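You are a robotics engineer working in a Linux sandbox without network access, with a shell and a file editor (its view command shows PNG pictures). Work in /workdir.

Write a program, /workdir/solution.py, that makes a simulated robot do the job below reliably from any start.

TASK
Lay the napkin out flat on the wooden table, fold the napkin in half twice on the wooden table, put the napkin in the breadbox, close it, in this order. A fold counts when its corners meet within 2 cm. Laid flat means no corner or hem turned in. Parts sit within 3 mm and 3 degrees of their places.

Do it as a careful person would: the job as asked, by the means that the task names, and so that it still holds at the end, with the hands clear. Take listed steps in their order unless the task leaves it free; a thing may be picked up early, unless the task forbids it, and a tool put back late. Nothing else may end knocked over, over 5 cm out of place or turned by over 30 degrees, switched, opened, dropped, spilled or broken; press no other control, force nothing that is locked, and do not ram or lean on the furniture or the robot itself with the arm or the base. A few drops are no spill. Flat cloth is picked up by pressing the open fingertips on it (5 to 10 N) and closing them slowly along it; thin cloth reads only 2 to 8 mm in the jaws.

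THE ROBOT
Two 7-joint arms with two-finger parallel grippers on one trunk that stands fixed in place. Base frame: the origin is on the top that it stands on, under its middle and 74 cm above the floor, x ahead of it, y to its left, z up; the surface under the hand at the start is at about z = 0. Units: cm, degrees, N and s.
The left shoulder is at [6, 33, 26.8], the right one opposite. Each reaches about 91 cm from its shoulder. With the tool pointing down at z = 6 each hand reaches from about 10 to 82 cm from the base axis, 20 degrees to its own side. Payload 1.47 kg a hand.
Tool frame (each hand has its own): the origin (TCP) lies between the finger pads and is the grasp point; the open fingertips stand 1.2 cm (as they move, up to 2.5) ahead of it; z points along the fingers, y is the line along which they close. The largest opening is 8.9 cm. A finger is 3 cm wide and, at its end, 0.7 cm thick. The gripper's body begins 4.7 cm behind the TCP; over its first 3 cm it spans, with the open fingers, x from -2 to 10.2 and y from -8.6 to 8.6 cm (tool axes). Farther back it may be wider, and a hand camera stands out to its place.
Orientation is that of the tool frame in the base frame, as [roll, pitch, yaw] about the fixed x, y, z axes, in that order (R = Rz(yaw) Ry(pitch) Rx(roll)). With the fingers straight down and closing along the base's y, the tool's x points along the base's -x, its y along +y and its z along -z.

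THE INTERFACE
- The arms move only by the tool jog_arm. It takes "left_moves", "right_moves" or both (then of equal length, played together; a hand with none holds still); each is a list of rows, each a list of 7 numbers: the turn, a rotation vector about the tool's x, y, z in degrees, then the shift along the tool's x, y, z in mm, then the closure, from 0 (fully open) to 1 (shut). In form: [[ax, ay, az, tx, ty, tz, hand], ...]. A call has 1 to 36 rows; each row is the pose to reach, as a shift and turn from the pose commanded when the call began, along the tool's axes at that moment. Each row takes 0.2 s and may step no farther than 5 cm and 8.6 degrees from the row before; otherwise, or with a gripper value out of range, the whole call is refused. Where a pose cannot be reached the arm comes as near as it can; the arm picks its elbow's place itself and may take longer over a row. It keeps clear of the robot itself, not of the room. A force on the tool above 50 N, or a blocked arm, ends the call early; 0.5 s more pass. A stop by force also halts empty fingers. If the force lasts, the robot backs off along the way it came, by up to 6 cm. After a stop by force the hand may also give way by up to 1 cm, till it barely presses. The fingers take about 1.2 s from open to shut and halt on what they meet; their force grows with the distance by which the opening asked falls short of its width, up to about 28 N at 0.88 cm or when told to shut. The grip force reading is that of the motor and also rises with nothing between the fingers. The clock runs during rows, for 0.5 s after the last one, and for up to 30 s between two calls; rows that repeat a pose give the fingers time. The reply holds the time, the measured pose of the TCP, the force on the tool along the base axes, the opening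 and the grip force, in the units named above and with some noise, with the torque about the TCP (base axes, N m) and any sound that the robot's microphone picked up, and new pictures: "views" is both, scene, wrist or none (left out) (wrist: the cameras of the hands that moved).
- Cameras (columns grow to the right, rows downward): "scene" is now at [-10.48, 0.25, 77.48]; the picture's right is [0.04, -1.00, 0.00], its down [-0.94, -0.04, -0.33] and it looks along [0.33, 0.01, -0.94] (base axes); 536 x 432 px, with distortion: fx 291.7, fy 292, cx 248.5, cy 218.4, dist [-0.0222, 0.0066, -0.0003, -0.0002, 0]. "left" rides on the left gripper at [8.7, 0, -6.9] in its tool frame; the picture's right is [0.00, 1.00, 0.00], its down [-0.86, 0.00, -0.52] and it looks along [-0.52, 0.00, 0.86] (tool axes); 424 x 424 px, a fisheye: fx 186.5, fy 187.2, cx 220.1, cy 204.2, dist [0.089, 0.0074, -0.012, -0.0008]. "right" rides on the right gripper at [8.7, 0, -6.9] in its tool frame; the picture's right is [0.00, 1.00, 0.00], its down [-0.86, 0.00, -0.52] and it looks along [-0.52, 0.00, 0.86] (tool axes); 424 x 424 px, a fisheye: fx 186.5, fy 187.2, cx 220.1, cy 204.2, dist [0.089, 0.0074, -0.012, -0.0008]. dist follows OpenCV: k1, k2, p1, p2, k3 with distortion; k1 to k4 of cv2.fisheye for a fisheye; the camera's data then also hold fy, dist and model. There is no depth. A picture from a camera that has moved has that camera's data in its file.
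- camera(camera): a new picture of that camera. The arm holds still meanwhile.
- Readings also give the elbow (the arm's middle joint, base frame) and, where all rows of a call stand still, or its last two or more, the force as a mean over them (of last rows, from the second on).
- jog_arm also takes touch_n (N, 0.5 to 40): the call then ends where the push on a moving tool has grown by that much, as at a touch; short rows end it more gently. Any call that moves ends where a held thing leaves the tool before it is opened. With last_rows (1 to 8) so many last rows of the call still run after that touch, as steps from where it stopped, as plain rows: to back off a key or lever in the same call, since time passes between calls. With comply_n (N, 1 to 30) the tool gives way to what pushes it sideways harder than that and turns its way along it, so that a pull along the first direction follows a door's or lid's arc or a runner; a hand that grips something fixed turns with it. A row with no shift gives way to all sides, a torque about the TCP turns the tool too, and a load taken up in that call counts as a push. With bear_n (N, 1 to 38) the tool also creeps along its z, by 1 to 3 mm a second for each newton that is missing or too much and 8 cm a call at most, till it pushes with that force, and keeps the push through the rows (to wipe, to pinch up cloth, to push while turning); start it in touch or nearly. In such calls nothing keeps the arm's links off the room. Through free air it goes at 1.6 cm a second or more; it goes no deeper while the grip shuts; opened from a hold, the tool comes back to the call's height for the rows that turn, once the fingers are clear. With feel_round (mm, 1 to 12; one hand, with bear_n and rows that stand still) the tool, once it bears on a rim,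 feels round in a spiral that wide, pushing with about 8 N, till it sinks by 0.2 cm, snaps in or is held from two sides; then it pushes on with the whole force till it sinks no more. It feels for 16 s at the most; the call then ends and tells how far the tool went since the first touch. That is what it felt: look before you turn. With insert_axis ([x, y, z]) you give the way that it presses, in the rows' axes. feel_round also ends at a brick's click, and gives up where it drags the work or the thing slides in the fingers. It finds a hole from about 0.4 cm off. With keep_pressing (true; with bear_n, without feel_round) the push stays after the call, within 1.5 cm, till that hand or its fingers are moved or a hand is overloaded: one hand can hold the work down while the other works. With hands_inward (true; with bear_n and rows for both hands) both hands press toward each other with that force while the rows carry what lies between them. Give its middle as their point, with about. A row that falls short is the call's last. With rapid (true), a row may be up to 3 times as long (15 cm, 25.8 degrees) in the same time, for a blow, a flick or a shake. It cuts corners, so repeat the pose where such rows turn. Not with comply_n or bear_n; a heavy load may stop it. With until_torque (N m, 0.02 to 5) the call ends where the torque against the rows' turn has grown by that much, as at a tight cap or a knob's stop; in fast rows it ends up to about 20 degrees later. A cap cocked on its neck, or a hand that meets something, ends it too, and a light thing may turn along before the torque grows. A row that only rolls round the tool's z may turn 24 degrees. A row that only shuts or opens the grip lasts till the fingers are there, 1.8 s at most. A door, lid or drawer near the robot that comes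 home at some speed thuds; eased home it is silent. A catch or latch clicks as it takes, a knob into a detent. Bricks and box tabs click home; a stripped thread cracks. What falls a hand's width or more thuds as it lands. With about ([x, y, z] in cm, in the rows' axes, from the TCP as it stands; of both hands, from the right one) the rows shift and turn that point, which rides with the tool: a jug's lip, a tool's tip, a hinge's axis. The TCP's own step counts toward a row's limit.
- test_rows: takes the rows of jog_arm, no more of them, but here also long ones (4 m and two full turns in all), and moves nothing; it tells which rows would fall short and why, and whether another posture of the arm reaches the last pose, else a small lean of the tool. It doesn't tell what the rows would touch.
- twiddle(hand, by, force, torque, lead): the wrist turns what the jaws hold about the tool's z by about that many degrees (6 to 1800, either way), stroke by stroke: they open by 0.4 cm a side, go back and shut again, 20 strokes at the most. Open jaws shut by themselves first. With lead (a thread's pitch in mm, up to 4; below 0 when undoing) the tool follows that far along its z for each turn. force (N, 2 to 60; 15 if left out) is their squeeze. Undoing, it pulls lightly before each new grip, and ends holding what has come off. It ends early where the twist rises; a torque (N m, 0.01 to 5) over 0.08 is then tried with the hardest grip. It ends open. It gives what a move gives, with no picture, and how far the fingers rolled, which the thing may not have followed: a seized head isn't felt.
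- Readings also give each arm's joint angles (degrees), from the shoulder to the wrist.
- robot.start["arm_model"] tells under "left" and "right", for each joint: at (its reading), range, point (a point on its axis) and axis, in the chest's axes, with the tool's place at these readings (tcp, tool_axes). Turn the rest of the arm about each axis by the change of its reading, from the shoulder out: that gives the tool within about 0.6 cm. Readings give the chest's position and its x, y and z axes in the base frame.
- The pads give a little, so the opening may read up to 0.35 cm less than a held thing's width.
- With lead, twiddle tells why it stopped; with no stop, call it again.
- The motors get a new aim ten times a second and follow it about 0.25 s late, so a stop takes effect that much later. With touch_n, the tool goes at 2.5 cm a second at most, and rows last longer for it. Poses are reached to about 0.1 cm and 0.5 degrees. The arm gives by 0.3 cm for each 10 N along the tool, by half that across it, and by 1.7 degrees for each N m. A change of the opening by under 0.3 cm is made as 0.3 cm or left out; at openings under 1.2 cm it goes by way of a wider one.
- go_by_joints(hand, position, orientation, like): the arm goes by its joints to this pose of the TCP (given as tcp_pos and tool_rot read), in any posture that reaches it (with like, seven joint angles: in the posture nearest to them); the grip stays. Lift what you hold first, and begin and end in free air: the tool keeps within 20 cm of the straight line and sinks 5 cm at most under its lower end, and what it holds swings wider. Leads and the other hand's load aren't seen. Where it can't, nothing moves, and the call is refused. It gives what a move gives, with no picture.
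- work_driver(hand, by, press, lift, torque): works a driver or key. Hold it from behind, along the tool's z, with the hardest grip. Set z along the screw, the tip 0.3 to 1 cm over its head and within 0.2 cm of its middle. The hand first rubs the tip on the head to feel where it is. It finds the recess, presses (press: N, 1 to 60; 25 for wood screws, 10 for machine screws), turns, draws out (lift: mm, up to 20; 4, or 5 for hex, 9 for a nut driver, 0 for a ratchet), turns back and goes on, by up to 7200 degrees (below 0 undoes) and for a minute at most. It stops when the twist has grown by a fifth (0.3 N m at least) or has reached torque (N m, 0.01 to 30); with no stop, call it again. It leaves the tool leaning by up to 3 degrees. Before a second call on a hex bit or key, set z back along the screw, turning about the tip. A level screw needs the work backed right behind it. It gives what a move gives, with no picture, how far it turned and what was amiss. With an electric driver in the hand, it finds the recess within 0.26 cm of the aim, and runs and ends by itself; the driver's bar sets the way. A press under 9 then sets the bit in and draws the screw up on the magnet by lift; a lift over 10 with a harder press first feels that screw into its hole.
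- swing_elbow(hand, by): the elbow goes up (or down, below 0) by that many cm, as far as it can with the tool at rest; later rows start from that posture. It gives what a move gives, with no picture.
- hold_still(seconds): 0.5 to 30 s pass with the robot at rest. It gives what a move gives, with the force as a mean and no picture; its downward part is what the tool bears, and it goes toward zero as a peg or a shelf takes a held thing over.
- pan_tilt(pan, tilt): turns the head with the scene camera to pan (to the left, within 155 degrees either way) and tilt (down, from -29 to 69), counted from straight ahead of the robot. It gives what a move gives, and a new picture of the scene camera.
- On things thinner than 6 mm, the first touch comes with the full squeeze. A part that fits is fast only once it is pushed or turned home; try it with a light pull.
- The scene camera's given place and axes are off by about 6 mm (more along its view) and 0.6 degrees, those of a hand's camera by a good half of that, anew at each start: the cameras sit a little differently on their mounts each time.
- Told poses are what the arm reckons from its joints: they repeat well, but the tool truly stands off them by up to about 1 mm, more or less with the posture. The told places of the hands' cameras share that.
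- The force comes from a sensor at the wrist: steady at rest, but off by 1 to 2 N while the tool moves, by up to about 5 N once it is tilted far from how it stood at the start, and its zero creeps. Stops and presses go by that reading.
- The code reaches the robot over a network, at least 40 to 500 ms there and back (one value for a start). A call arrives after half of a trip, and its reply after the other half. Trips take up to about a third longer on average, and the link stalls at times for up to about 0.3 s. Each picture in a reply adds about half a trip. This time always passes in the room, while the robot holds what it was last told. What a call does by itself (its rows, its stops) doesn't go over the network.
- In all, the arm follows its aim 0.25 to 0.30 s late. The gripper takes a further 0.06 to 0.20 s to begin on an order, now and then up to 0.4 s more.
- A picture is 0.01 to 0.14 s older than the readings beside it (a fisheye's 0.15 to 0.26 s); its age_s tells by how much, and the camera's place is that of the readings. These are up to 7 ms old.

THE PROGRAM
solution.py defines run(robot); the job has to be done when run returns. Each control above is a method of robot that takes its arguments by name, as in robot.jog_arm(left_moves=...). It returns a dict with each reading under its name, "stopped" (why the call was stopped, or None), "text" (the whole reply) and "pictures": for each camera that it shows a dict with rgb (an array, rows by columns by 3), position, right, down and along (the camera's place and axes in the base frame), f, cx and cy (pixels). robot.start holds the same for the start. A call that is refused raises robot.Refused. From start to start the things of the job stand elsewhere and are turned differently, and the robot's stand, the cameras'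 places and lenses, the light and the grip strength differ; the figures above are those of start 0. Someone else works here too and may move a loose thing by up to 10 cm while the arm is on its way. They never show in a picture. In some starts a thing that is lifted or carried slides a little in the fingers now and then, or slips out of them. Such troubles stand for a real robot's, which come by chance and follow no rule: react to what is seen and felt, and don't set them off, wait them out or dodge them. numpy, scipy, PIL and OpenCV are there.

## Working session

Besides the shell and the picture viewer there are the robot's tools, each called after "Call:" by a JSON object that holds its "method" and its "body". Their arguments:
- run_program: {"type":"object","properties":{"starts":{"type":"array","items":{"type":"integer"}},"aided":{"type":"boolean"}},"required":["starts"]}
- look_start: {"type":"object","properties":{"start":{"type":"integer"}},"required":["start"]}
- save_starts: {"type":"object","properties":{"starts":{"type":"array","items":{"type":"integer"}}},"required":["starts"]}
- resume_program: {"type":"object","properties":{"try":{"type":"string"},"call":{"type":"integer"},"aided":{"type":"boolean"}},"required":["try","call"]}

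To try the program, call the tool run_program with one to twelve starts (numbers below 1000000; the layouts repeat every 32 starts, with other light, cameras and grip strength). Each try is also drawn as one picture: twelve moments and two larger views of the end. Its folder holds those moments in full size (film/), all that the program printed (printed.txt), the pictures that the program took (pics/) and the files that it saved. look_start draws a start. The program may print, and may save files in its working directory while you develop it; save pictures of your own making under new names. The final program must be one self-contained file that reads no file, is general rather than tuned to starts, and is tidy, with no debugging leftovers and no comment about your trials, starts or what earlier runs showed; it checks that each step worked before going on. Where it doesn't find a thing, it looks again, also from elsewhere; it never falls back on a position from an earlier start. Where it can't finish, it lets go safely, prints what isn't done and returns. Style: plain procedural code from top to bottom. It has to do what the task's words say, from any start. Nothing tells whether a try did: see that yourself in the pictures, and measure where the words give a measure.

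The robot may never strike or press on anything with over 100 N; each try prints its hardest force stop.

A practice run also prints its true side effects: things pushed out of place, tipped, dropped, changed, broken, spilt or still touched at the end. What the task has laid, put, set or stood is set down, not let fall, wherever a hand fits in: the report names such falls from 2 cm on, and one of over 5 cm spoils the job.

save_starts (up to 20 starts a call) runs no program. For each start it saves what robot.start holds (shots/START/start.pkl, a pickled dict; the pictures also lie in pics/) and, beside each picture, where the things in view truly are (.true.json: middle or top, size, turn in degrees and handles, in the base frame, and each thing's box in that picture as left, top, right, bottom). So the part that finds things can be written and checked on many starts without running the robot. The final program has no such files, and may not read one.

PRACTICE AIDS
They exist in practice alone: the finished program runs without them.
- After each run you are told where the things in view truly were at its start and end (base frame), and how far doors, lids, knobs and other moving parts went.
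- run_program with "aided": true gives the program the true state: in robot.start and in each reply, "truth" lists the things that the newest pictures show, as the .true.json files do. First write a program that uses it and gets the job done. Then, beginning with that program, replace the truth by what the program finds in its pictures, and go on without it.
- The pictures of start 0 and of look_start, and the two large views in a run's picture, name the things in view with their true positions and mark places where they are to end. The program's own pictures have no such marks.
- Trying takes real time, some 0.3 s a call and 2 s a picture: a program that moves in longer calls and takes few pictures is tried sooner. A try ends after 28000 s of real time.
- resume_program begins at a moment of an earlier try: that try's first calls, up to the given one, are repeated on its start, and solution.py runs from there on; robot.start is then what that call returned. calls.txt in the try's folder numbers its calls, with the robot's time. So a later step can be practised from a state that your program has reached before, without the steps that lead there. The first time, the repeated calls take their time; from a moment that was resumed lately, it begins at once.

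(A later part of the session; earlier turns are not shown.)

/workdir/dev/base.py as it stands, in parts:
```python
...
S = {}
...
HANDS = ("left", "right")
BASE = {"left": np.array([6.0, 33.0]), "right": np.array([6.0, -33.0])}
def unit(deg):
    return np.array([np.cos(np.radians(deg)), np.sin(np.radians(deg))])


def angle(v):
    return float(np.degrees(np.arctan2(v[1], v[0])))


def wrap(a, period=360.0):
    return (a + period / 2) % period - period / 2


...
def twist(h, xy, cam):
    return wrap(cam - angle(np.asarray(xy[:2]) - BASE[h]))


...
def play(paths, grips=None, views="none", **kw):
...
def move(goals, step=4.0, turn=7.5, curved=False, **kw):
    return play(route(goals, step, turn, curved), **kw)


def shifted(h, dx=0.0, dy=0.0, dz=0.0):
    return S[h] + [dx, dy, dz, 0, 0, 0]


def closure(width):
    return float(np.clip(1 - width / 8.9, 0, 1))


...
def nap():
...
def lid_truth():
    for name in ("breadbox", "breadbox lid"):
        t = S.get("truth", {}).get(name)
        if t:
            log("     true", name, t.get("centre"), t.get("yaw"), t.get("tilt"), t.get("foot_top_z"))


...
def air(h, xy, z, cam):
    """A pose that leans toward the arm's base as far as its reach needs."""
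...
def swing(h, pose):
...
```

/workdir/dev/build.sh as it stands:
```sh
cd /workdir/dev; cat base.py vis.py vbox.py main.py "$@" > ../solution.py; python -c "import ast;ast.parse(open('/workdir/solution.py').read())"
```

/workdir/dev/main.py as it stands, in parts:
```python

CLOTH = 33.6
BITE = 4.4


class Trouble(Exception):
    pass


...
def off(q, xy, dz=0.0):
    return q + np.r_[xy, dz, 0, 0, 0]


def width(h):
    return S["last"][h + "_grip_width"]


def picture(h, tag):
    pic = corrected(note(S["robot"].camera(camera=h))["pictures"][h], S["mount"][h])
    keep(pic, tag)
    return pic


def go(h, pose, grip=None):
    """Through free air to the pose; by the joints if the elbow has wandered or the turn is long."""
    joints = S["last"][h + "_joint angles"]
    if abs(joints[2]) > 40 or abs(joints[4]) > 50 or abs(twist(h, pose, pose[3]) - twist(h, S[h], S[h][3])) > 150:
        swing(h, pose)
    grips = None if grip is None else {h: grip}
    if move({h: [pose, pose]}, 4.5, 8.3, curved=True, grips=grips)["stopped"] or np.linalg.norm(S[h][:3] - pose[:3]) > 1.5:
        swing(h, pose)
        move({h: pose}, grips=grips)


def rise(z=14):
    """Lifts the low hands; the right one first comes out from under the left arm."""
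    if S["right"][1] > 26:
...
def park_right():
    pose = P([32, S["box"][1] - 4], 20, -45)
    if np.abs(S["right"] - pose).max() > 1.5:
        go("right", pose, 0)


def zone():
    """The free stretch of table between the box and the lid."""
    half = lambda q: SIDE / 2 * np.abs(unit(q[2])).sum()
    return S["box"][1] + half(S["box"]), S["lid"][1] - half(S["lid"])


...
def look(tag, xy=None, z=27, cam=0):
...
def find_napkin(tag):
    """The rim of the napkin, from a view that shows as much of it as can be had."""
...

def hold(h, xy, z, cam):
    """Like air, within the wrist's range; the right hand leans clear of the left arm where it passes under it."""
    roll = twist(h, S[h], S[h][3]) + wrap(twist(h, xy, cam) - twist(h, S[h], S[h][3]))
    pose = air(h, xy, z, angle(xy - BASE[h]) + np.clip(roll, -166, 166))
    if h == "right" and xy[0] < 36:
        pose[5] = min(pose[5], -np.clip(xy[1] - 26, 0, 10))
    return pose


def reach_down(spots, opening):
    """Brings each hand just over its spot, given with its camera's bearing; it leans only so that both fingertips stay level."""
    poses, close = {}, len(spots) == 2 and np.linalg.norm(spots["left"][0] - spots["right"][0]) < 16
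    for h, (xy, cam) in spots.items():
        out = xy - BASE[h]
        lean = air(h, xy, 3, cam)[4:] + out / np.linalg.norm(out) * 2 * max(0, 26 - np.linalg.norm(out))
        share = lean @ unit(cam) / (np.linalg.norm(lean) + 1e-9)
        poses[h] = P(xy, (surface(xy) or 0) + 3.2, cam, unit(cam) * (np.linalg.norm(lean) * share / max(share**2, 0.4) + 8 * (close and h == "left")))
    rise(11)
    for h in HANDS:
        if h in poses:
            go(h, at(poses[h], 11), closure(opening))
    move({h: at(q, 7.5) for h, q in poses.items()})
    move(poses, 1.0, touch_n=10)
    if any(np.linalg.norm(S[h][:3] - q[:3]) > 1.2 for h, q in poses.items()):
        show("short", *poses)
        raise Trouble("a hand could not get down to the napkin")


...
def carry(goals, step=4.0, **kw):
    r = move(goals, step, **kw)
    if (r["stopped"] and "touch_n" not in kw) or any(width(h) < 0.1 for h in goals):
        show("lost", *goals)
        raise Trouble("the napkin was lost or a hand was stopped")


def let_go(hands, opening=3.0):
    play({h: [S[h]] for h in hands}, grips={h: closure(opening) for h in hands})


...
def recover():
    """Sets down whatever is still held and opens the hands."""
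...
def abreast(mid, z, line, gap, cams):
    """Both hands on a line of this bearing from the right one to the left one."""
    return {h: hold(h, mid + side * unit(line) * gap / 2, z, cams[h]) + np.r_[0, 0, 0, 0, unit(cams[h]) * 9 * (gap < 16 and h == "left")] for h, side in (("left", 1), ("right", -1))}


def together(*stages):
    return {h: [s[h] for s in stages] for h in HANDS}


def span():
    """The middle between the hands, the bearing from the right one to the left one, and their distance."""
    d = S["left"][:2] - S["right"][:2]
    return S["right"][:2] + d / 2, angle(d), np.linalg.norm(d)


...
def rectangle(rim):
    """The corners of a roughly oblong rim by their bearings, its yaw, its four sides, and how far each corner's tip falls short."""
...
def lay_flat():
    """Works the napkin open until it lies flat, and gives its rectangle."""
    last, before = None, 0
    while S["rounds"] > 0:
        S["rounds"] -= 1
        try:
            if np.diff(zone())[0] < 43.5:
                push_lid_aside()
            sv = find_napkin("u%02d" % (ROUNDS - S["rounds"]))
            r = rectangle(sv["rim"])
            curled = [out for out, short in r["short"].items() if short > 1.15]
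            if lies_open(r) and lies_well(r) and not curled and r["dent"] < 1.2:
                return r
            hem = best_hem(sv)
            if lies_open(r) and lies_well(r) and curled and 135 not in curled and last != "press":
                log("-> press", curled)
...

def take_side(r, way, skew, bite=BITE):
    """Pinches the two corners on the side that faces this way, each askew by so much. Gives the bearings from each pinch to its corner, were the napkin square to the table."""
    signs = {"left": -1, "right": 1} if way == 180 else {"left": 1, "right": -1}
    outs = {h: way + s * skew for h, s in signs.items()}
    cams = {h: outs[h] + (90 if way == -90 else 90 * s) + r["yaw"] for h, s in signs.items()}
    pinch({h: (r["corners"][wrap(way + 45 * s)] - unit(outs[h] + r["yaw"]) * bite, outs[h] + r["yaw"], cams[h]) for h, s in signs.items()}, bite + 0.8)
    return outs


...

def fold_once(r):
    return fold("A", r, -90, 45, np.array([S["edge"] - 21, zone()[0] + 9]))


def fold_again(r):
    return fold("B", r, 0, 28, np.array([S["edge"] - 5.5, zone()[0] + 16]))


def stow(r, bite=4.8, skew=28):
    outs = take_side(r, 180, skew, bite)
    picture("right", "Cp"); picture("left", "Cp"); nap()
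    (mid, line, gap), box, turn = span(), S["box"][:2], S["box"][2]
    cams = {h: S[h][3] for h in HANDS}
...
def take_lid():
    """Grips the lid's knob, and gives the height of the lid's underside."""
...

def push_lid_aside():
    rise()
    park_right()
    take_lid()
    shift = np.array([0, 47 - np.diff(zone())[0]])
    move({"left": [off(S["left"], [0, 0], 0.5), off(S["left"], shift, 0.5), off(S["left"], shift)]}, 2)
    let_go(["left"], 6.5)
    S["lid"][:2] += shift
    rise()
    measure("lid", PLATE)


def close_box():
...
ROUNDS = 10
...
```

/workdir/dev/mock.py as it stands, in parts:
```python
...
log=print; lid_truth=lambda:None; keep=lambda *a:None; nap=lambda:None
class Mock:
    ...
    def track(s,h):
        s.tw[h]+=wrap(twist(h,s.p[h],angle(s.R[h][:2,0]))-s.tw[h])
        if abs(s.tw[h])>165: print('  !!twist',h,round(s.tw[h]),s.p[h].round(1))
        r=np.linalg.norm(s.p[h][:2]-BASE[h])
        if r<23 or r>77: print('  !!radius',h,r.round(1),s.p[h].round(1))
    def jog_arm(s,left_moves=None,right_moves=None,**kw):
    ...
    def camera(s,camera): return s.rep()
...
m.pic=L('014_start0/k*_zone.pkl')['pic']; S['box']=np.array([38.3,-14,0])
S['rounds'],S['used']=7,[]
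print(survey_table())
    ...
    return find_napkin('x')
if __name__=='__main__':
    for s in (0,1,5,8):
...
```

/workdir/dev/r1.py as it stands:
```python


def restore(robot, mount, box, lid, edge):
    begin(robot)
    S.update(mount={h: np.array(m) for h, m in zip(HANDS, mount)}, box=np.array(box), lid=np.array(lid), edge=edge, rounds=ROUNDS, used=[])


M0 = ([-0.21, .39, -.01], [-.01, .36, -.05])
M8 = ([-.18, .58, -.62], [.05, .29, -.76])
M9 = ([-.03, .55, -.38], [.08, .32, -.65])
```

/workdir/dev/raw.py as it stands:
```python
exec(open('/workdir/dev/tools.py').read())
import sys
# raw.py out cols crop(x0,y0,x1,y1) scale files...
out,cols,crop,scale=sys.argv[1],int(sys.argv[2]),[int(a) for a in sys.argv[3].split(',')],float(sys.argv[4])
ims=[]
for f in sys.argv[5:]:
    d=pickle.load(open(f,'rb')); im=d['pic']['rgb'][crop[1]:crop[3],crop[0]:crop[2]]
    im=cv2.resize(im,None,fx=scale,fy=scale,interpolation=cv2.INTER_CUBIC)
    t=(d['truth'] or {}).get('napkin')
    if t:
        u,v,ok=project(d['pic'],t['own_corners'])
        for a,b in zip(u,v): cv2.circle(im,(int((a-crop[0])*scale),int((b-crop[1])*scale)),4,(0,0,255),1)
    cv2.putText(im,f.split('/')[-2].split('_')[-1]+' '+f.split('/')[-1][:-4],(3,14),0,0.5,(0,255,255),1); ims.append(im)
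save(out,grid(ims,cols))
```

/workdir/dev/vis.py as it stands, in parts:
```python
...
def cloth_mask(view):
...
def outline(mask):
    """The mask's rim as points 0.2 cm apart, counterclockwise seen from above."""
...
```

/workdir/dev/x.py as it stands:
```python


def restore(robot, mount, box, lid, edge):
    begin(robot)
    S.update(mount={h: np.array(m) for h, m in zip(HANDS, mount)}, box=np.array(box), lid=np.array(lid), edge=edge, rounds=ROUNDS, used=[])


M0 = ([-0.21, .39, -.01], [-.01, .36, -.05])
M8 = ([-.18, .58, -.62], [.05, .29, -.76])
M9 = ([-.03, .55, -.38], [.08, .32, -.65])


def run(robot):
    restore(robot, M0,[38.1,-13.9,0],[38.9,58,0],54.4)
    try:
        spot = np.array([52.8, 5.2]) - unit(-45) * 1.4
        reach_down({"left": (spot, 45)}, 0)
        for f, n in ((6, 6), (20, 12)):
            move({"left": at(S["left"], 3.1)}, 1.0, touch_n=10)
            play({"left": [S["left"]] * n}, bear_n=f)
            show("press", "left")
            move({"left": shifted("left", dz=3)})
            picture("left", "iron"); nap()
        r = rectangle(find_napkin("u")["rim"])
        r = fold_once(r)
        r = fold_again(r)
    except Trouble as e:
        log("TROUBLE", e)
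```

View /tmp/a.png

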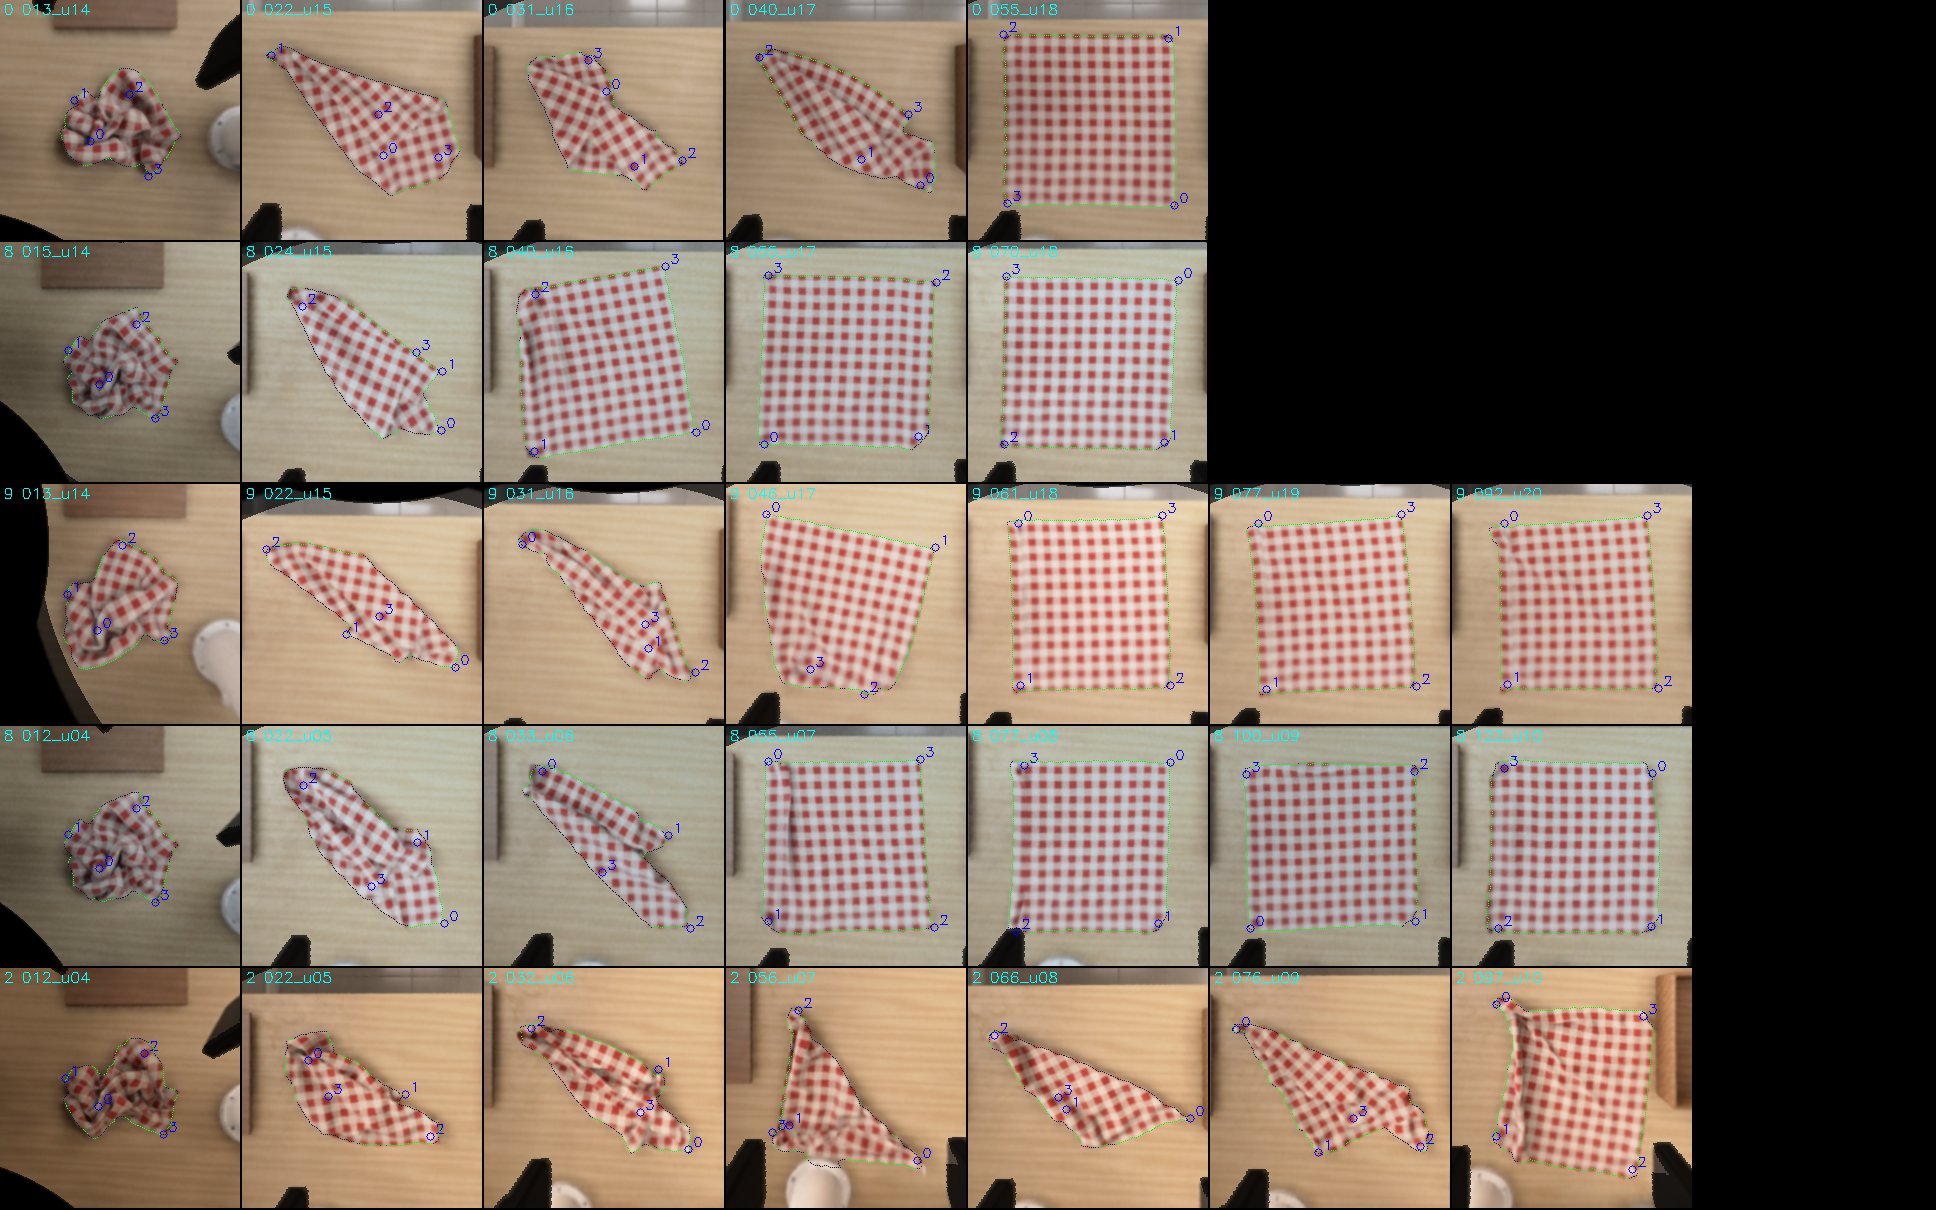

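View /workdir/start0/pics/000_scene.png

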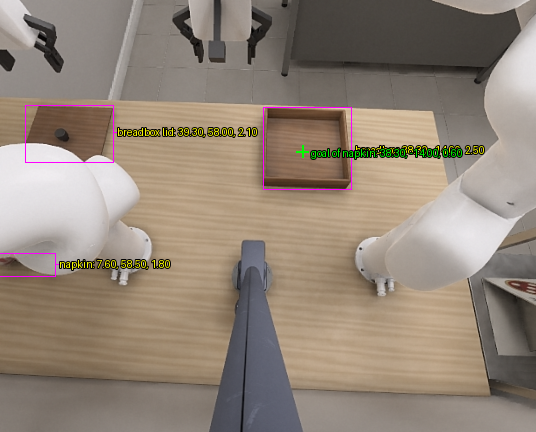

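```bash
cd /workdir/dev; cp main.py main_v3.py; python3 - <<'EOF'
import re
s=open('main.py').read()
def cut(name):
    global s
    m=re.search(r'^def %s\(.*?(?=^def |^ROUNDS|\Z)'%name,s,re.S|re.M); return m
def put(name,new):
    global s
    m=cut(name); s=s[:m.start()]+new.strip('\n')+('\n\n\n' if new.strip() else '')+s[m.end():]
s=s.replace("BITE = 4.4\n","TAIL, RIDGE = 1.0, 3.6\nBITE = TAIL + RIDGE\n")
put('go','''
def go(h, pose, grip=None):
    """Through free air to the pose; by the joints if the elbow has wandered or the turn is long."""
    joints = S["last"][h + "_joint angles"]
    if abs(joints[2]) > 40 or abs(joints[4]) > 50 or abs(twist(h, pose, pose[3]) - twist(h, S[h], S[h][3])) > 150:
        swing(h, pose)
    grips = None if grip is None else {h: grip}
    if move({h: [pose, pose]}, 4.5, 8.3, curved=True, grips=grips)["stopped"] or np.linalg.norm(S[h][:3] - pose[:3]) > 1.5:
        swing(h, pose)
        if np.linalg.norm(S[h][:3] - pose[:3]) > 1.5:
            raise Trouble(f"the {h} hand can't get to {pose[:3].round()}")
        move({h: pose}, grips=grips)
''')
put('hold','''
def hold(h, xy, z, cam):
    """Like air, within the wrist's range; a hand leans away from its own base when close to it, the right one also from the left arm."""
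    roll = twist(h, S[h], S[h][3]) + wrap(twist(h, xy, cam) - twist(h, S[h], S[h][3]))
    out = xy - BASE[h]
    pose = air(h, xy, z, angle(out) + np.clip(roll, -166, 166))
    pose[4:] += unit(angle(out)) * 2.4 * max(0, NEAR - np.linalg.norm(out))
    if h == "right" and xy[0] < 36:
        pose[5] = min(pose[5], -np.clip(xy[1] - 26, 0, 10))
    return pose
''')
s=s.replace("CLOTH = 33.6\n","CLOTH, NEAR = 33.6, 23.0\n")
s=s.replace("* 2 * max(0, 26 - np.linalg.norm(out))","* 2.4 * max(0, NEAR - np.linalg.norm(out))")
put('pinch','''
def pinch(tips, ridge=RIDGE, tail=TAIL, force=7):
    """tips: for each hand, a tip of the cloth, the bearing in which it points, and the bearing of the hand's camera. The outer finger presses on the tip and draws it to the inner one."""
    reach_down({h: (xy - unit(out) * (tail + ridge / 2), cam) for h, (xy, out, cam) in tips.items()}, ridge)
    widths = [ridge] * 4 + list(np.linspace(ridge, 0, 6)[1:]) + [0]
    play({h: [off(S[h], -unit(tips[h][1]) * (ridge - w) * 0.45) + [0, 0, 0, 0.3 * (i % 2), 0, 0] for i, w in enumerate(widths)] for h in tips},
         grips={h: [closure(w) for w in widths] for h in tips}, bear_n=force)
    show("pinch", *tips)
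    S["out"].update({h: tips[h][1] - S[h][3] for h in tips})
    if any(width(h) < 0.1 for h in tips):
        raise Trouble("a pinch came up empty")


def outward(h):
    """The bearing of the tip that this hand holds."""
    return S[h][3] + S["out"][h]


def peek(tag, hands=HANDS):
    if S.get("peek"):
        for h in hands:
            picture(h, tag + h[0])
        nap()
''')
put('unpinch','''
def unpinch(hands, opening=RIDGE + 1.2, force=4):
    """The pinch in reverse: presses the fingertips down and draws the ridge flat."""
    widths = [0] * 5 + list(np.linspace(0, opening, 9)[1:]) + [opening]
    play({h: [off(S[h], unit(outward(h)) * w * 0.47) for w in widths] for h in hands}, grips={h: [closure(w) for w in widths] for h in hands}, bear_n=force)
    show("unpinched", *hands)
    move({h: shifted(h, dz=5) for h in hands}, step=2.5)
    peek("r", hands)
''')
put('spread','''
def middle():
    """Where the napkin is laid out: along the far edge, with all its corners in reach."""
    return np.array([S["edge"] - 18.3, max(zone()[0] + 20, min(33, 33 - 1.6 * (S["edge"] - 54.3)))])


def spread(skews, gap=None):
    """Hangs the napkin from the hem that the hands hold and lays it out, toward the far edge or from over it. skews: the bearings of the held tips from the hem's outer side."""
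    mid, line, now = span()
    gap, centre = gap or now, middle()
    side = 1 if unit(line - 90) @ unit(outward("right")) > 0 else -1
    turns = {h: wrap(90 - 90 * side + side * s * skews[h] - outward(h)) for h, s in SIDES}
    cams = {h: S[h][3] for h in HANDS}
    stage = lambda xy, z, t, slack=0.5: abreast(np.array(xy), z, line + (90 - line) * t, now + (gap - now) * t - slack, {h: cams[h] + turns[h] * t for h in HANDS})
    end = centre + [side * 13.5, 0]
    hang = end - [32, 0] if side > 0 else np.array([S["edge"] + 3, centre[1]])
    first = mid + 10 * side * unit(line + 90)
    first[0] = np.clip(first[0], 26, 46)
    carry(together(stage(mid, 7, 0), stage(first, 23, 0.5), stage((first + hang) / 2, 35, 1), stage(hang, 35.5, 1), stage(hang, 35.5, 1)), 3)
    show("hang", *HANDS); peek("h")
    path = ((32, 34), (29.5, 32), (25, 29), (15, 20), (5, 9)) if side > 0 else ((hang[0] - end[0], 25), (27, 17), (10, 8))
    carry(together(*[stage(end - [side * back, 0], z, 1) for back, z in path], stage(end - [side * 1.3, 0], 5, 1, 0.2), stage(end, 3.4, 1, 0), stage(end, 3.4, 1, 0)), 3)
    show("down", *HANDS); peek("d")
''')
s=s.replace("class Trouble","SIDES = ((\"left\", 1), (\"right\", -1))\n\n\nclass Trouble")
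put('take_side','''
def take_side(r, way, skews, **kw):
    """Pinches the two corners on the side that faces this way, each askew by so much."""
    side = -1 if way == 180 else 1
    tips = {}
    for h, s in SIDES:
        corner, out = wrap(way + 45 * s * side), way + s * side * skews[h] + r["yaw"]
        tip = r["corners"][corner] - unit(corner + r["yaw"]) * max(0, r["short"][corner] - 0.6)
        tips[h] = (tip, out, out + (90 if way == -90 else -90 * s if skews[h] > 40 else 90 * s * side))
    pinch(tips, **kw)
''')
put('fold','''
def fold(tag, way, hem, inset=BITE - 0.2):
    """Hangs the napkin from the side that the hands hold, lays its lower half down backwards from the place hem, and brings the upper half forward onto it."""
    (mid, line, gap), ahead = span(), unit(way)
    cams = {h: S[h][3] for h in HANDS}
    outs = {h: outward(h) + wrap(way + 90 - line) for h in HANDS}
    stage = lambda xy, z, to: abreast(xy, z, to, gap - 0.2, {h: cams[h] + wrap(to - line) for h in HANDS})
    lay = lambda back, z: stage(hem - back * ahead, z, way + 90)
    behind = unit(line + 90)
    carry(together(stage(mid + 2 * behind, 10, line), stage(mid + 8 * behind, 26, line), stage((mid + hem) / 2 + 4 * behind, 36, (line + way + 90) / 2), lay(-4, 36), lay(-4, 36), lay(-4, 36)), 2.5)
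    show("hang", *HANDS); peek(tag + "h")
    carry(together(*[lay(*p) for p in ((-3.5, 34), (-1.5, 32), (2, 30.3), (8, 28), (15, 21.3), (21.5, 14.5), (21.5, 14.5))]), 2)
    show("back", *HANDS)
    corners = {h: way + 45 * s for h, s in SIDES}
    targets = find_again(tag, {h: hem + unit(way + 90) * (s * gap / 2 + inset * unit(outs[h] - way)[1]) for h, s in SIDES}, corners)

    def end(back, z):
        p = {h: targets[h] - unit(outs[h]) * inset for h in HANDS}
        to = angle(p["left"] - p["right"])
        return stage((p["left"] + p["right"]) / 2 + unit(to + 90) * back, z, to)

    carry(together(end(12, 15), end(5, 9), end(5, 9)), 2)
    targets = find_again(tag, targets, corners)
    carry(together(end(1, 5.2), end(0, 3.6), end(0, 3.6)), 2)
    show("down", *HANDS); peek(tag + "d")


def folded(tag, xy, z):
    return rectangle(outline(cloth_mask(look(tag, xy, z))))
''')
put('fold_once','''
def fold_once(r, skews={"left": 45, "right": 45}):
    take_side(r, 0, skews)
    hem = np.array([S["edge"] - 21, zone()[0] + 7])
    fold("A", -90, hem)
    unpinch(HANDS)
    return folded("Aend", hem + [3, 8], 22)
''')
put('fold_again','''
def fold_again(r):
    take_side(r, 0, {"left": 20, "right": 20})
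    hem = np.array([S["edge"] - 5.5, zone()[0] + 16])
    fold("B", 0, hem)
    unpinch(HANDS)
    return folded("Bend", hem - [12, 0], 18)
''')
put('push_lid_aside','''
def push_lid_aside():
    """Slides the lid to the left, to make room for the napkin."""
    rise()
    park_right()
    take_lid()
    shift = np.array([0, middle()[1] + 22 - zone()[1]])
    move({"left": off(S["left"], shift)}, 2.5)
    let_go(["left"], 6.5)
    S["lid"][:2] += shift
    rise()
''')
open('main.py','w').write(s)
EOF
sed -i 's/rounds=ROUNDS, used=\[\])/rounds=ROUNDS, used=[], out={}, peek=True)/' r1.py
cat r1.py > x.py; cat >> x.py <<'EOF'


def run(robot):
    restore(robot, M0, [38.1, -13.9, 0], [38.9, 58, 0], 54.4)
    try:
        push_lid_aside(); lid_truth()
        r = rectangle(find_napkin("u01")["rim"])
        skews = {"left": 68, "right": 45}
        take_side(r, 0, skews); peek("p")
        spread(skews)
        unpinch(HANDS)
        r = rectangle(find_napkin("u02")["rim"])
        skews = {"left": 45, "right": 68}
        take_side(r, 180, skews); peek("p")
        spread(skews)
        unpinch(HANDS)
        r = rectangle(find_napkin("u03")["rim"])
        r = fold_once(r)
    except Trouble as e:
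        log("TROUBLE", e)
        recover(); look("last")
EOF
sh build.sh x.py
cat > mock2.py <<'EOF'
src=open('/workdir/dev/mock.py').read().split("S['rounds'],S['used']")[0].replace("r<23 or r>77","r<19 or r>75")
exec(src)
S.update(mount={h:np.zeros(3) for h in HANDS},rounds=7,used=[],out={})
def table(xe,by,ly=68):
    S.update(edge=xe,box=np.array([xe-16,by,0.]),lid=np.array([xe-15,ly,0.])); print('=======',xe,by,middle())
def square(c,yaw=0,a=16.8,b=16.8):
    R=np.array([unit(yaw),unit(yaw+90)]).T
    return {'corners':{o:np.array(c)+R@(np.sign(unit(o))*[a,b]) for o in (45,135,-135,-45)},'yaw':yaw,'short':{o:0.4 for o in (45,135,-135,-45)}}
show=lambda tag,*hs: print('  ',tag,*[(S[h].round(0).tolist(),round(m.tw[h])) for h in hs])
find_again=lambda tag,t,o:t
folded=lambda *a:(rise(),park_right())
if __name__=='__main__':
  for xe,by in ((54.3,-14),(59.3,-9)):
    table(xe,by)
    for way,sk in ((0,{"left": 68, "right": 45}),(180,{"left": 45, "right": 68})):
        take_side(square(middle()),way,sk); spread(sk); unpinch(HANDS)
    fold_once(square(middle()))
    fold_again(square([xe-21,by+12+15.4],0,16.8,8.4))
EOF
python3 mock2.py
```

```text
======= 54.3 -14 [36. 33.]
   pinch ([51.0, 46.0, 3.0, -22.0, 0.0, 0.0], -37) ([50.0, 19.0, 3.0, 45.0, -0.0, 0.0], -5)
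  !!radius left 17.3 [17.5 46.  35.5]
  !!radius left 17.3 [17.5 46.  35.5]
   hang ([17.0, 46.0, 36.0, -22.0, 9.0, 10.0], -71) ([18.0, 20.0, 36.0, 45.0, -0.0, 0.0], -32)
  !!radius left 17.3 [17.5 46.  34. ]
  !!radius left 18.2 [18.7 46.  33. ]
   down ([49.0, 46.0, 3.0, -22.0, 0.0, 0.0], -39) ([50.0, 20.0, 3.0, 45.0, -0.0, 0.0], -5)
   unpinched ([50.0, 48.0, 3.0, -22.0, 0.0, 0.0], -41) ([51.0, 18.0, 3.0, 45.0, -0.0, 0.0], -3)
   pinch ([22.0, 47.0, 3.0, 45.0, 3.0, 3.0], 5) ([21.0, 20.0, 3.0, -22.0, 0.0, 0.0], -96)
   hang ([57.0, 46.0, 35.0, 45.0, 0.0, 0.0], 31) ([57.0, 20.0, 36.0, -22.0, -21.0, -22.0], -70)
   down ([22.0, 46.0, 3.0, 45.0, 3.0, 3.0], 7) ([23.0, 20.0, 3.0, -22.0, -0.0, -0.0], -94)
   unpinched ([21.0, 48.0, 3.0, 45.0, 3.0, 3.0], 1) ([22.0, 18.0, 3.0, -22.0, -0.0, -0.0], -95)
   pinch ([50.0, 47.0, 3.0, -45.0, -0.0, -0.0], -62) ([50.0, 19.0, 3.0, 45.0, -0.0, -0.0], -5)
   hang ([47.0, 1.0, 36.0, -135.0, -0.0, -0.0], -97) ([20.0, 1.0, 36.0, -45.0, -0.0, -0.0], -113)
   back ([47.0, 27.0, 15.0, -135.0, -0.0, -0.0], -126) ([20.0, 27.0, 15.0, -45.0, -0.0, -0.0], -122)
   down ([47.0, 8.0, 4.0, -135.0, -0.0, -0.0], -103) ([20.0, 8.0, 4.0, -45.0, -0.0, -0.0], -116)
   unpinched ([48.0, 7.0, 4.0, -135.0, -0.0, -0.0], -103) ([18.0, 7.0, 4.0, -45.0, -0.0, -0.0], -118)
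   pinch ([46.0, 20.0, 3.0, 110.0, -3.0, 8.0], 128) ([46.0, 7.0, 3.0, -110.0, -0.0, -0.0], -154)
   hang ([53.0, 21.0, 36.0, 110.0, -3.0, 8.0], 125) ([53.0, 7.0, 36.0, -110.0, -5.0, -5.0], -150)
  !!twist right -165 [33.8  7.2 21.3]
  !!twist right -165 [32.5  7.2 19.9]
  !!twist right -165 [31.2  7.2 18.6]
  !!twist right -166 [29.9  7.2 17.2]
  !!twist right -166 [28.6  7.2 15.9]
  !!twist right -166 [27.3  7.2 14.5]
  !!twist right -166 [27.3  7.2 14.5]
   back ([27.0, 21.0, 14.0, 110.0, -3.0, 8.0], 140) ([27.0, 7.0, 14.0, -104.0, -0.0, -0.0], -166)
  !!twist right -166 [29.1  7.2 14.7]
  !!twist right -166 [30.9  7.2 14.8]
  !!twist right -166 [32.7  7.2 15. ]
   down ([45.0, 21.0, 4.0, 110.0, -3.0, 8.0], 128) ([45.0, 7.0, 4.0, -110.0, -0.0, -0.0], -156)
   unpinched ([47.0, 22.0, 4.0, 110.0, -3.0, 8.0], 126) ([47.0, 6.0, 4.0, -110.0, -0.0, -0.0], -154)
======= 59.3 -9 [41. 25.]
   pinch ([56.0, 38.0, 3.0, -22.0, -0.0, -0.0], -27) ([55.0, 11.0, 3.0, 45.0, 0.0, 0.0], 3)
  !!radius left 17.2 [22.5 38.  35.5]
  !!radius left 17.2 [22.5 38.  35.5]
   hang ([22.0, 38.0, 35.0, -22.0, 13.0, 4.0], -39) ([23.0, 12.0, 36.0, 45.0, 0.0, 0.0], -25)
  !!radius left 17.2 [22.5 38.  34. ]
  !!radius left 18.4 [23.7 38.  33. ]
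   down ([54.0, 38.0, 3.0, -22.0, 0.0, 0.0], -28) ([54.0, 12.0, 3.0, 45.0, 0.0, 0.0], 3)
   unpinched ([55.0, 40.0, 3.0, -22.0, 0.0, 0.0], -30) ([56.0, 10.0, 3.0, 45.0, 0.0, 0.0], 5)
   pinch ([27.0, 39.0, 3.0, 45.0, 3.0, 3.0], 30) ([26.0, 12.0, 3.0, -22.0, -0.0, -0.0], -88)
   hang ([62.0, 38.0, 35.0, 45.0, 0.0, 0.0], 40) ([62.0, 12.0, 36.0, -22.0, -21.0, -17.0], -63)
   down ([27.0, 38.0, 3.0, 45.0, 2.0, 0.0], 32) ([28.0, 12.0, 3.0, -22.0, -0.0, -0.0], -86)
   unpinched ([26.0, 40.0, 3.0, 45.0, 2.0, 0.0], 26) ([27.0, 10.0, 3.0, -22.0, -0.0, -0.0], -86)
   pinch ([55.0, 39.0, 3.0, -45.0, 0.0, 0.0], -51) ([55.0, 11.0, 3.0, 45.0, -0.0, -0.0], 3)
   hang ([52.0, 6.0, 36.0, -135.0, 0.0, 0.0], -104) ([25.0, 6.0, 36.0, -45.0, -0.0, -0.0], -109)
   back ([52.0, 31.0, 14.0, -135.0, 0.0, 0.0], -133) ([25.0, 32.0, 15.0, -45.0, -0.0, -5.0], -118)
   down ([52.0, 13.0, 4.0, -135.0, 0.0, 0.0], -111) ([25.0, 13.0, 4.0, -45.0, 0.0, 0.0], -113)
   unpinched ([53.0, 12.0, 4.0, -135.0, 0.0, 0.0], -110) ([23.0, 12.0, 4.0, -45.0, 0.0, 0.0], -114)
   pinch ([51.0, 25.0, 3.0, 110.0, -3.0, 8.0], 120) ([51.0, 12.0, 3.0, -110.0, -0.0, -0.0], -154)
   hang ([58.0, 26.0, 36.0, 110.0, -3.0, 8.0], 118) ([58.0, 12.0, 36.0, -110.0, -15.0, -13.0], -149)
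  !!twist right -165 [34.9 12.2 17.2]
  !!twist right -165 [33.6 12.2 15.9]
  !!twist right -166 [32.3 12.2 14.5]
  !!twist right -166 [32.3 12.2 14.5]
   back ([32.0, 26.0, 14.0, 110.0, -3.0, 8.0], 126) ([32.0, 12.0, 14.0, -106.0, -0.0, -0.0], -166)
  !!twist right -166 [34.1 12.2 14.7]
  !!twist right -165 [35.9 12.2 14.8]
   down ([50.0, 26.0, 4.0, 110.0, -3.0, 8.0], 120) ([50.0, 12.0, 4.0, -110.0, -0.0, -0.0], -156)
   unpinched ([52.0, 27.0, 4.0, 110.0, -3.0, 8.0], 118) ([52.0, 11.0, 4.0, -110.0, -0.0, -0.0], -154)
```

```bash
cd /workdir/dev; sed -i 's/pose\[4:\] += unit(angle(out)) \* 2.4 \* max(0, NEAR - np.linalg.norm(out))/pose[4:] += unit(angle(out)) * 2.4 * max(0, NEAR - np.hypot(np.linalg.norm(out), z - 3))/; s/^TAIL, RIDGE = 1.0, 3.6/TAIL, RIDGE = 1.3, 3.4/' main.py; sh build.sh x.py
```

```text
(no output)
```

Call:
{"method": "resume_program", "body": {"try": "026_start0", "call": 65, "aided": true}}

```text
start 0: the program ran to its end; ended at 301 s after 67 calls; force stops 0; side effects: none; picture: runs/031_start0/film.png
truly, at the start (base frame, cm): napkin middle [7.6, 58.5, 1.8], its own corners [[5.6, 62.8, 0.1], [13.8, 66.0, 1.2], [14.9, 55.0, 0.4], [-1.5, 51.3, 0.1]], 27% lying open; wooden table top [15.3, 16.0, 0.0], turned -90.0 degrees; breadbox inside top [38.3, -14.0, 0.6], turned 90.0 degrees; breadbox lid middle [39.3, 58.0, 2.1], turned 90.0 degrees; breadbox middle [38.3, -14.0, 2.5], turned 90.0 degrees
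truly, at the end (base frame, cm): napkin middle [39.8, 14.7, 1.1], its own corners [[42.9, 19.9, 0.2], [41.5, 23.6, 2.9], [37.7, 12.9, 0.5], [31.0, 1.4, 0.1]], 35% lying open; wooden table top [15.3, 16.0, 0.0], turned -90.0 degrees; breadbox inside top [38.3, -14.0, 0.6], turned 90.0 degrees; breadbox lid middle [39.3, 66.8, 2.1], turned 90.0 degrees; breadbox middle [38.3, -14.0, 2.5], turned 90.0 degrees
```

```bash
cd /workdir; cut -c1-220 runs/031_start0/log.txt; ls runs/031_start0/*.pkl; python3 dev/raw.py /tmp/a.png 4 0,0,424,340 1.1 runs/031_start0/k*_{u,p,h,d,r,last}*.pkl
```

```text
   measure lid 0.55 [39.5 58.   0. ] [39.28 58.12 -0.03  1.29 -0.3  -0.14]
     true breadbox [38.3, -14.0, 2.5] 90.0 0 [0.0, 5.0]
     true breadbox lid [39.3, 58.0, 2.1] 90.0 0 [0.0, 4.2]
[knob] call=5 t=171.9 real=-0
     left [39.3 58.1  4.1  0.  -0.1  0. ] force=[-0.3, 0.2, -0.9] grip_width=3.16 joint angles=[-6.4, 11.8, -29.6, 140.0, 11.7, 30.1, -45.7]
     true breadbox [38.3, -14.0, 2.5] 90.0 0 [0.0, 5.0]
     true breadbox lid [39.3, 66.8, 2.1] 90.0 0 [0.0, 4.2]
[u01] call=10 t=180.4 real=17
     napkin [[18.4, 5.0, 0.1], [52.8, 5.2, 0.8], [52.5, 39.2, 0.1], [18.6, 38.6, 0.4]] 0.97 0.8 apart [33.6 33.9 34.  34.4 47.8 48.3]
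   rect {45: [52.5, 39.1], 135: [18.4, 39.1], -135: [18.1, 4.9], -45: [52.6, 5.0]} yaw 0 sides [34.1 34.3 34.5 34.1] short [0.7 0.4 0.4 0.2] area 1167 dent 0.5
[pinch] call=15 t=194.8 real=48
     left [ 51.   34.9   2.6 -21.7  -0.3   0.4] force=[0.5, 0.2, 6.1] grip_width=0.17 joint angles=[8.8, 17.5, -10.9, 133.2, 7.4, 29.6, -29.8]
     right [49.6  8.2  2.6 45.2 -0.4 -0.2] force=[0.9, -1.6, 7.6] grip_width=0.2 joint angles=[30.1, 40.7, 15.7, 95.5, -14.4, 45.4, 7.1]
     napkin [[19.2, 5.4, 0.1], [51.0, 7.3, 0.2], [51.3, 36.3, 0.0], [20.1, 38.9, 0.4]] 0.93 1.8 apart [29.  31.3 31.9 33.5 44.2 44.6]
[hang] call=18 t=200.5 real=85
     left [ 17.4  45.8  35.2 -21.6   0.1  -0.2] force=[-0.3, 0.2, -0.7] grip_width=0.17 joint angles=[-1.6, -66.7, -18.5, 138.1, -17.9, 106.9, -36.1]
     right [17.4 19.7 35.1 45.4  0.2  0.1] force=[-0.2, -0.1, -0.4] grip_width=0.2 joint angles=[50.2, 15.1, 33.4, 80.4, -8.0, 87.1, 37.7]
     napkin [[15.3, 18.1, 3.2], [18.5, 19.1, 31.4], [17.2, 48.9, 32.2], [12.6, 49.9, 5.2]] 0.16 33.6 apart [27.4 28.4 29.8 32.  40.9 42.3]
[down] call=21 t=205.9 real=114
     left [ 49.7  46.2   3.3 -21.8   0.2  -0.1] force=[-0.3, 0.2, -0.2] grip_width=0.17 joint angles=[15.7, 20.2, -31.6, 131.0, 19.2, 33.2, -52.3]
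     right [49.6 19.3  3.2 45.4  0.3  0.1] force=[-0.1, -0.2, -0.3] grip_width=0.2 joint angles=[39.1, 57.7, 18.8, 64.3, -18.0, 61.0, 13.1]
     napkin [[18.0, 17.1, 0.1], [50.9, 18.6, 0.1], [48.6, 49.5, 0.1], [19.6, 51.0, 0.3]] 0.92 1.9 apart [29.  31.  32.9 33.9 44.6 45. ]
[unpinched] call=24 t=210.3 real=135
     left [ 50.5  48.    2.5 -21.7   0.    0.1] force=[-0.5, -0.8, 4.1] grip_width=4.65 joint angles=[12.0, 23.6, -30.0, 127.9, 21.4, 33.4, -55.8]
     right [51.1 17.9  2.5 45.4 -0.   0.1] force=[-1.0, 0.1, 3.2] grip_width=4.65 joint angles=[37.5, 58.0, 18.4, 65.0, -18.2, 59.8, 11.5]
     napkin [[18.0, 17.1, 0.1], [52.4, 17.1, 0.8], [51.0, 51.3, 0.5], [19.6, 51.0, 0.3]] 0.95 1.5 apart [31.4 33.9 34.2 34.4 47.2 47.5]
[u02] call=31 t=220.0 real=155
     napkin [[18.0, 17.1, 0.1], [52.4, 17.1, 0.8], [51.0, 51.3, 0.5], [19.6, 51.0, 0.3]] 0.95 1.5 apart [31.4 33.9 34.2 34.4 47.2 47.5]
   rect {45: [51.2, 49.0], 135: [18.8, 50.9], -135: [18.0, 17.0], -45: [52.2, 17.0]} yaw 0 sides [32.5 33.9 34.2 32.1] short [-0.7  0.5  0.3  0.4] area 1111 dent 1.0
[pinch] call=36 t=233.5 real=182
     left [22.  47.8  2.7 45.4  2.   1.9] force=[-0.9, 0.2, 5.4] grip_width=0.25 joint angles=[-7.7, -25.6, -48.4, 175.0, -39.2, 31.5, 28.1]
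     right [ 19.6  21.4   2.6 -21.9  -0.3  -0.5] force=[-0.9, 0.6, 6.2] grip_width=0.25 joint angles=[51.0, 36.7, 27.6, 106.3, -24.5, 42.3, 114.0]
     napkin [[18.7, 20.5, 0.0], [51.2, 16.7, 0.8], [51.7, 50.9, 0.3], [21.9, 48.9, 0.0]] 0.91 1.9 apart [28.6 29.9 32.7 34.2 43.5 44.9]
[hang] call=39 t=239.6 real=212
     left [57.4 45.7 35.2 45.4  0.1  0.1] force=[-0.7, 0.2, -0.9] grip_width=0.2 joint angles=[10.8, 12.1, -28.8, 83.3, 5.9, 86.3, 27.5]
     right [ 57.6  19.9  35.  -21.6 -20.6 -20.8] force=[-0.3, 0.1, -0.4] grip_width=0.2 joint angles=[29.6, 35.2, 26.4, 62.3, -19.3, 56.5, 76.0]
     napkin [[57.3, 21.4, 30.6], [62.9, 16.8, 4.0], [62.2, 50.2, 3.2], [57.8, 46.9, 31.5]] 0.14 33.7 apart [25.5 27.6 28.8 33.4 40.1 41.1]
[down] call=42 t=245.4 real=242
     left [22.6 46.2  3.4 45.3  3.2  2.6] force=[-0.2, -0.2, -0.3] grip_width=0.2 joint angles=[-11.5, -26.9, -37.3, 175.8, -30.0, 34.2, 26.3]
     right [ 22.6  19.8   3.3 -22.   -0.2  -0.2] force=[0.0, -0.3, 0.3] grip_width=0.2 joint angles=[48.8, 34.3, 25.9, 108.0, -21.6, 42.3, 108.9]
     napkin [[20.9, 19.0, 0.1], [54.5, 15.8, 0.8], [54.7, 50.1, 0.1], [22.6, 47.5, 0.1]] 0.95 2.5 apart [28.6 32.2 33.8 34.3 45.  45.9]
[unpinched] call=45 t=249.8 real=268
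     left [21.1 47.7  2.6 45.2  2.9  2.8] force=[-1.3, -1.9, 7.4] grip_width=4.59 joint angles=[-15.1, -24.4, -40.7, 176.0, -32.7, 31.2, 21.9]
     right [ 21.8  17.9   2.5 -22.1  -0.3  -0.2] force=[0.3, 0.9, 3.0] grip_width=4.59 joint angles=[48.3, 32.1, 25.7, 113.3, -21.9, 39.0, 109.8]
     napkin [[20.2, 15.4, 0.4], [54.3, 15.7, 0.8], [54.6, 50.0, 0.1], [20.1, 49.1, 0.2]] 0.98 0.8 apart [33.7 34.1 34.3 34.5 47.8 48.8]
[u03] call=52 t=259.6 real=292
     napkin [[20.2, 15.4, 0.4], [54.3, 15.7, 0.8], [54.6, 50.0, 0.1], [20.1, 49.1, 0.2]] 0.98 0.8 apart [33.7 34.1 34.3 34.5 47.8 48.8]
   rect {45: [54.0, 49.6], 135: [20.1, 49.2], -135: [20.9, 15.5], -45: [54.2, 15.7]} yaw 1 sides [33.8 33.7 33.3 33.9] short [ 0.2  0.2 -0.6  0.3] area 1134 dent 0.4
[pinch] call=57 t=272.9 real=319
     left [ 51.1  46.4   2.6 -44.   -0.5   0.1] force=[1.1, 1.2, 7.6] grip_width=0.17 joint angles=[5.5, 21.5, -21.6, 128.6, 15.2, 31.7, -71.6]
     right [51.3 19.   2.6 45.7 -0.8 -0.1] force=[0.7, -1.2, 7.0] grip_width=0.2 joint angles=[39.5, 59.5, 16.9, 61.7, -17.3, 60.5, 11.2]
   STOPPED: stopped in row 33 (left hand): the held thing left the tool; the commanded pose is now the measured one ('left', array([  47.,    2.,   36., -135.,    1.,   -0.]), [13.7, 27.3, 54.99], [35.6, 8.6, 2.0, 85.4, 
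[lost] call=58 t=280.0 real=364
     left [  46.9    1.5   35.6 -134.6    0.6   -0.1] force=[-0.4, -0.4, -0.8] grip_width=0.03 joint angles=[35.6, 8.6, 2.0, 85.4, 0.0, 86.5, -97.0]
     right [ 19.9   1.6  35.8 -44.7   0.4   0. ] force=[-0.1, -0.4, -0.2] grip_width=0.2 joint angles=[39.1, -22.2, 22.8, 115.6, 8.8, 85.3, 104.3]
TROUBLE the napkin was lost or a hand was stopped
[last] call=67 t=300.1 real=454
     napkin [[42.9, 19.9, 0.2], [41.5, 23.6, 2.9], [37.7, 12.9, 0.5], [31.0, 1.4, 0.1]] 0.35 5.0 apart [ 4.8  8.7 11.6 13.3 22.  24.7]
runs/031_start0/k002_lid.pkl
runs/031_start0/k010_u01.pkl
runs/031_start0/k016_pl.pkl
runs/031_start0/k017_pr.pkl
runs/031_start0/k019_hl.pkl
runs/031_start0/k020_hr.pkl
runs/031_start0/k022_dl.pkl
runs/031_start0/k023_dr.pkl
runs/031_start0/k026_rl.pkl
runs/031_start0/k027_rr.pkl
runs/031_start0/k031_u02.pkl
runs/031_start0/k037_pl.pkl
runs/031_start0/k038_pr.pkl
runs/031_start0/k040_hl.pkl
runs/031_start0/k041_hr.pkl
runs/031_start0/k043_dl.pkl
runs/031_start0/k044_dr.pkl
runs/031_start0/k047_rl.pkl
runs/031_start0/k048_rr.pkl
runs/031_start0/k052_u03.pkl
runs/031_start0/k067_last.pkl
```

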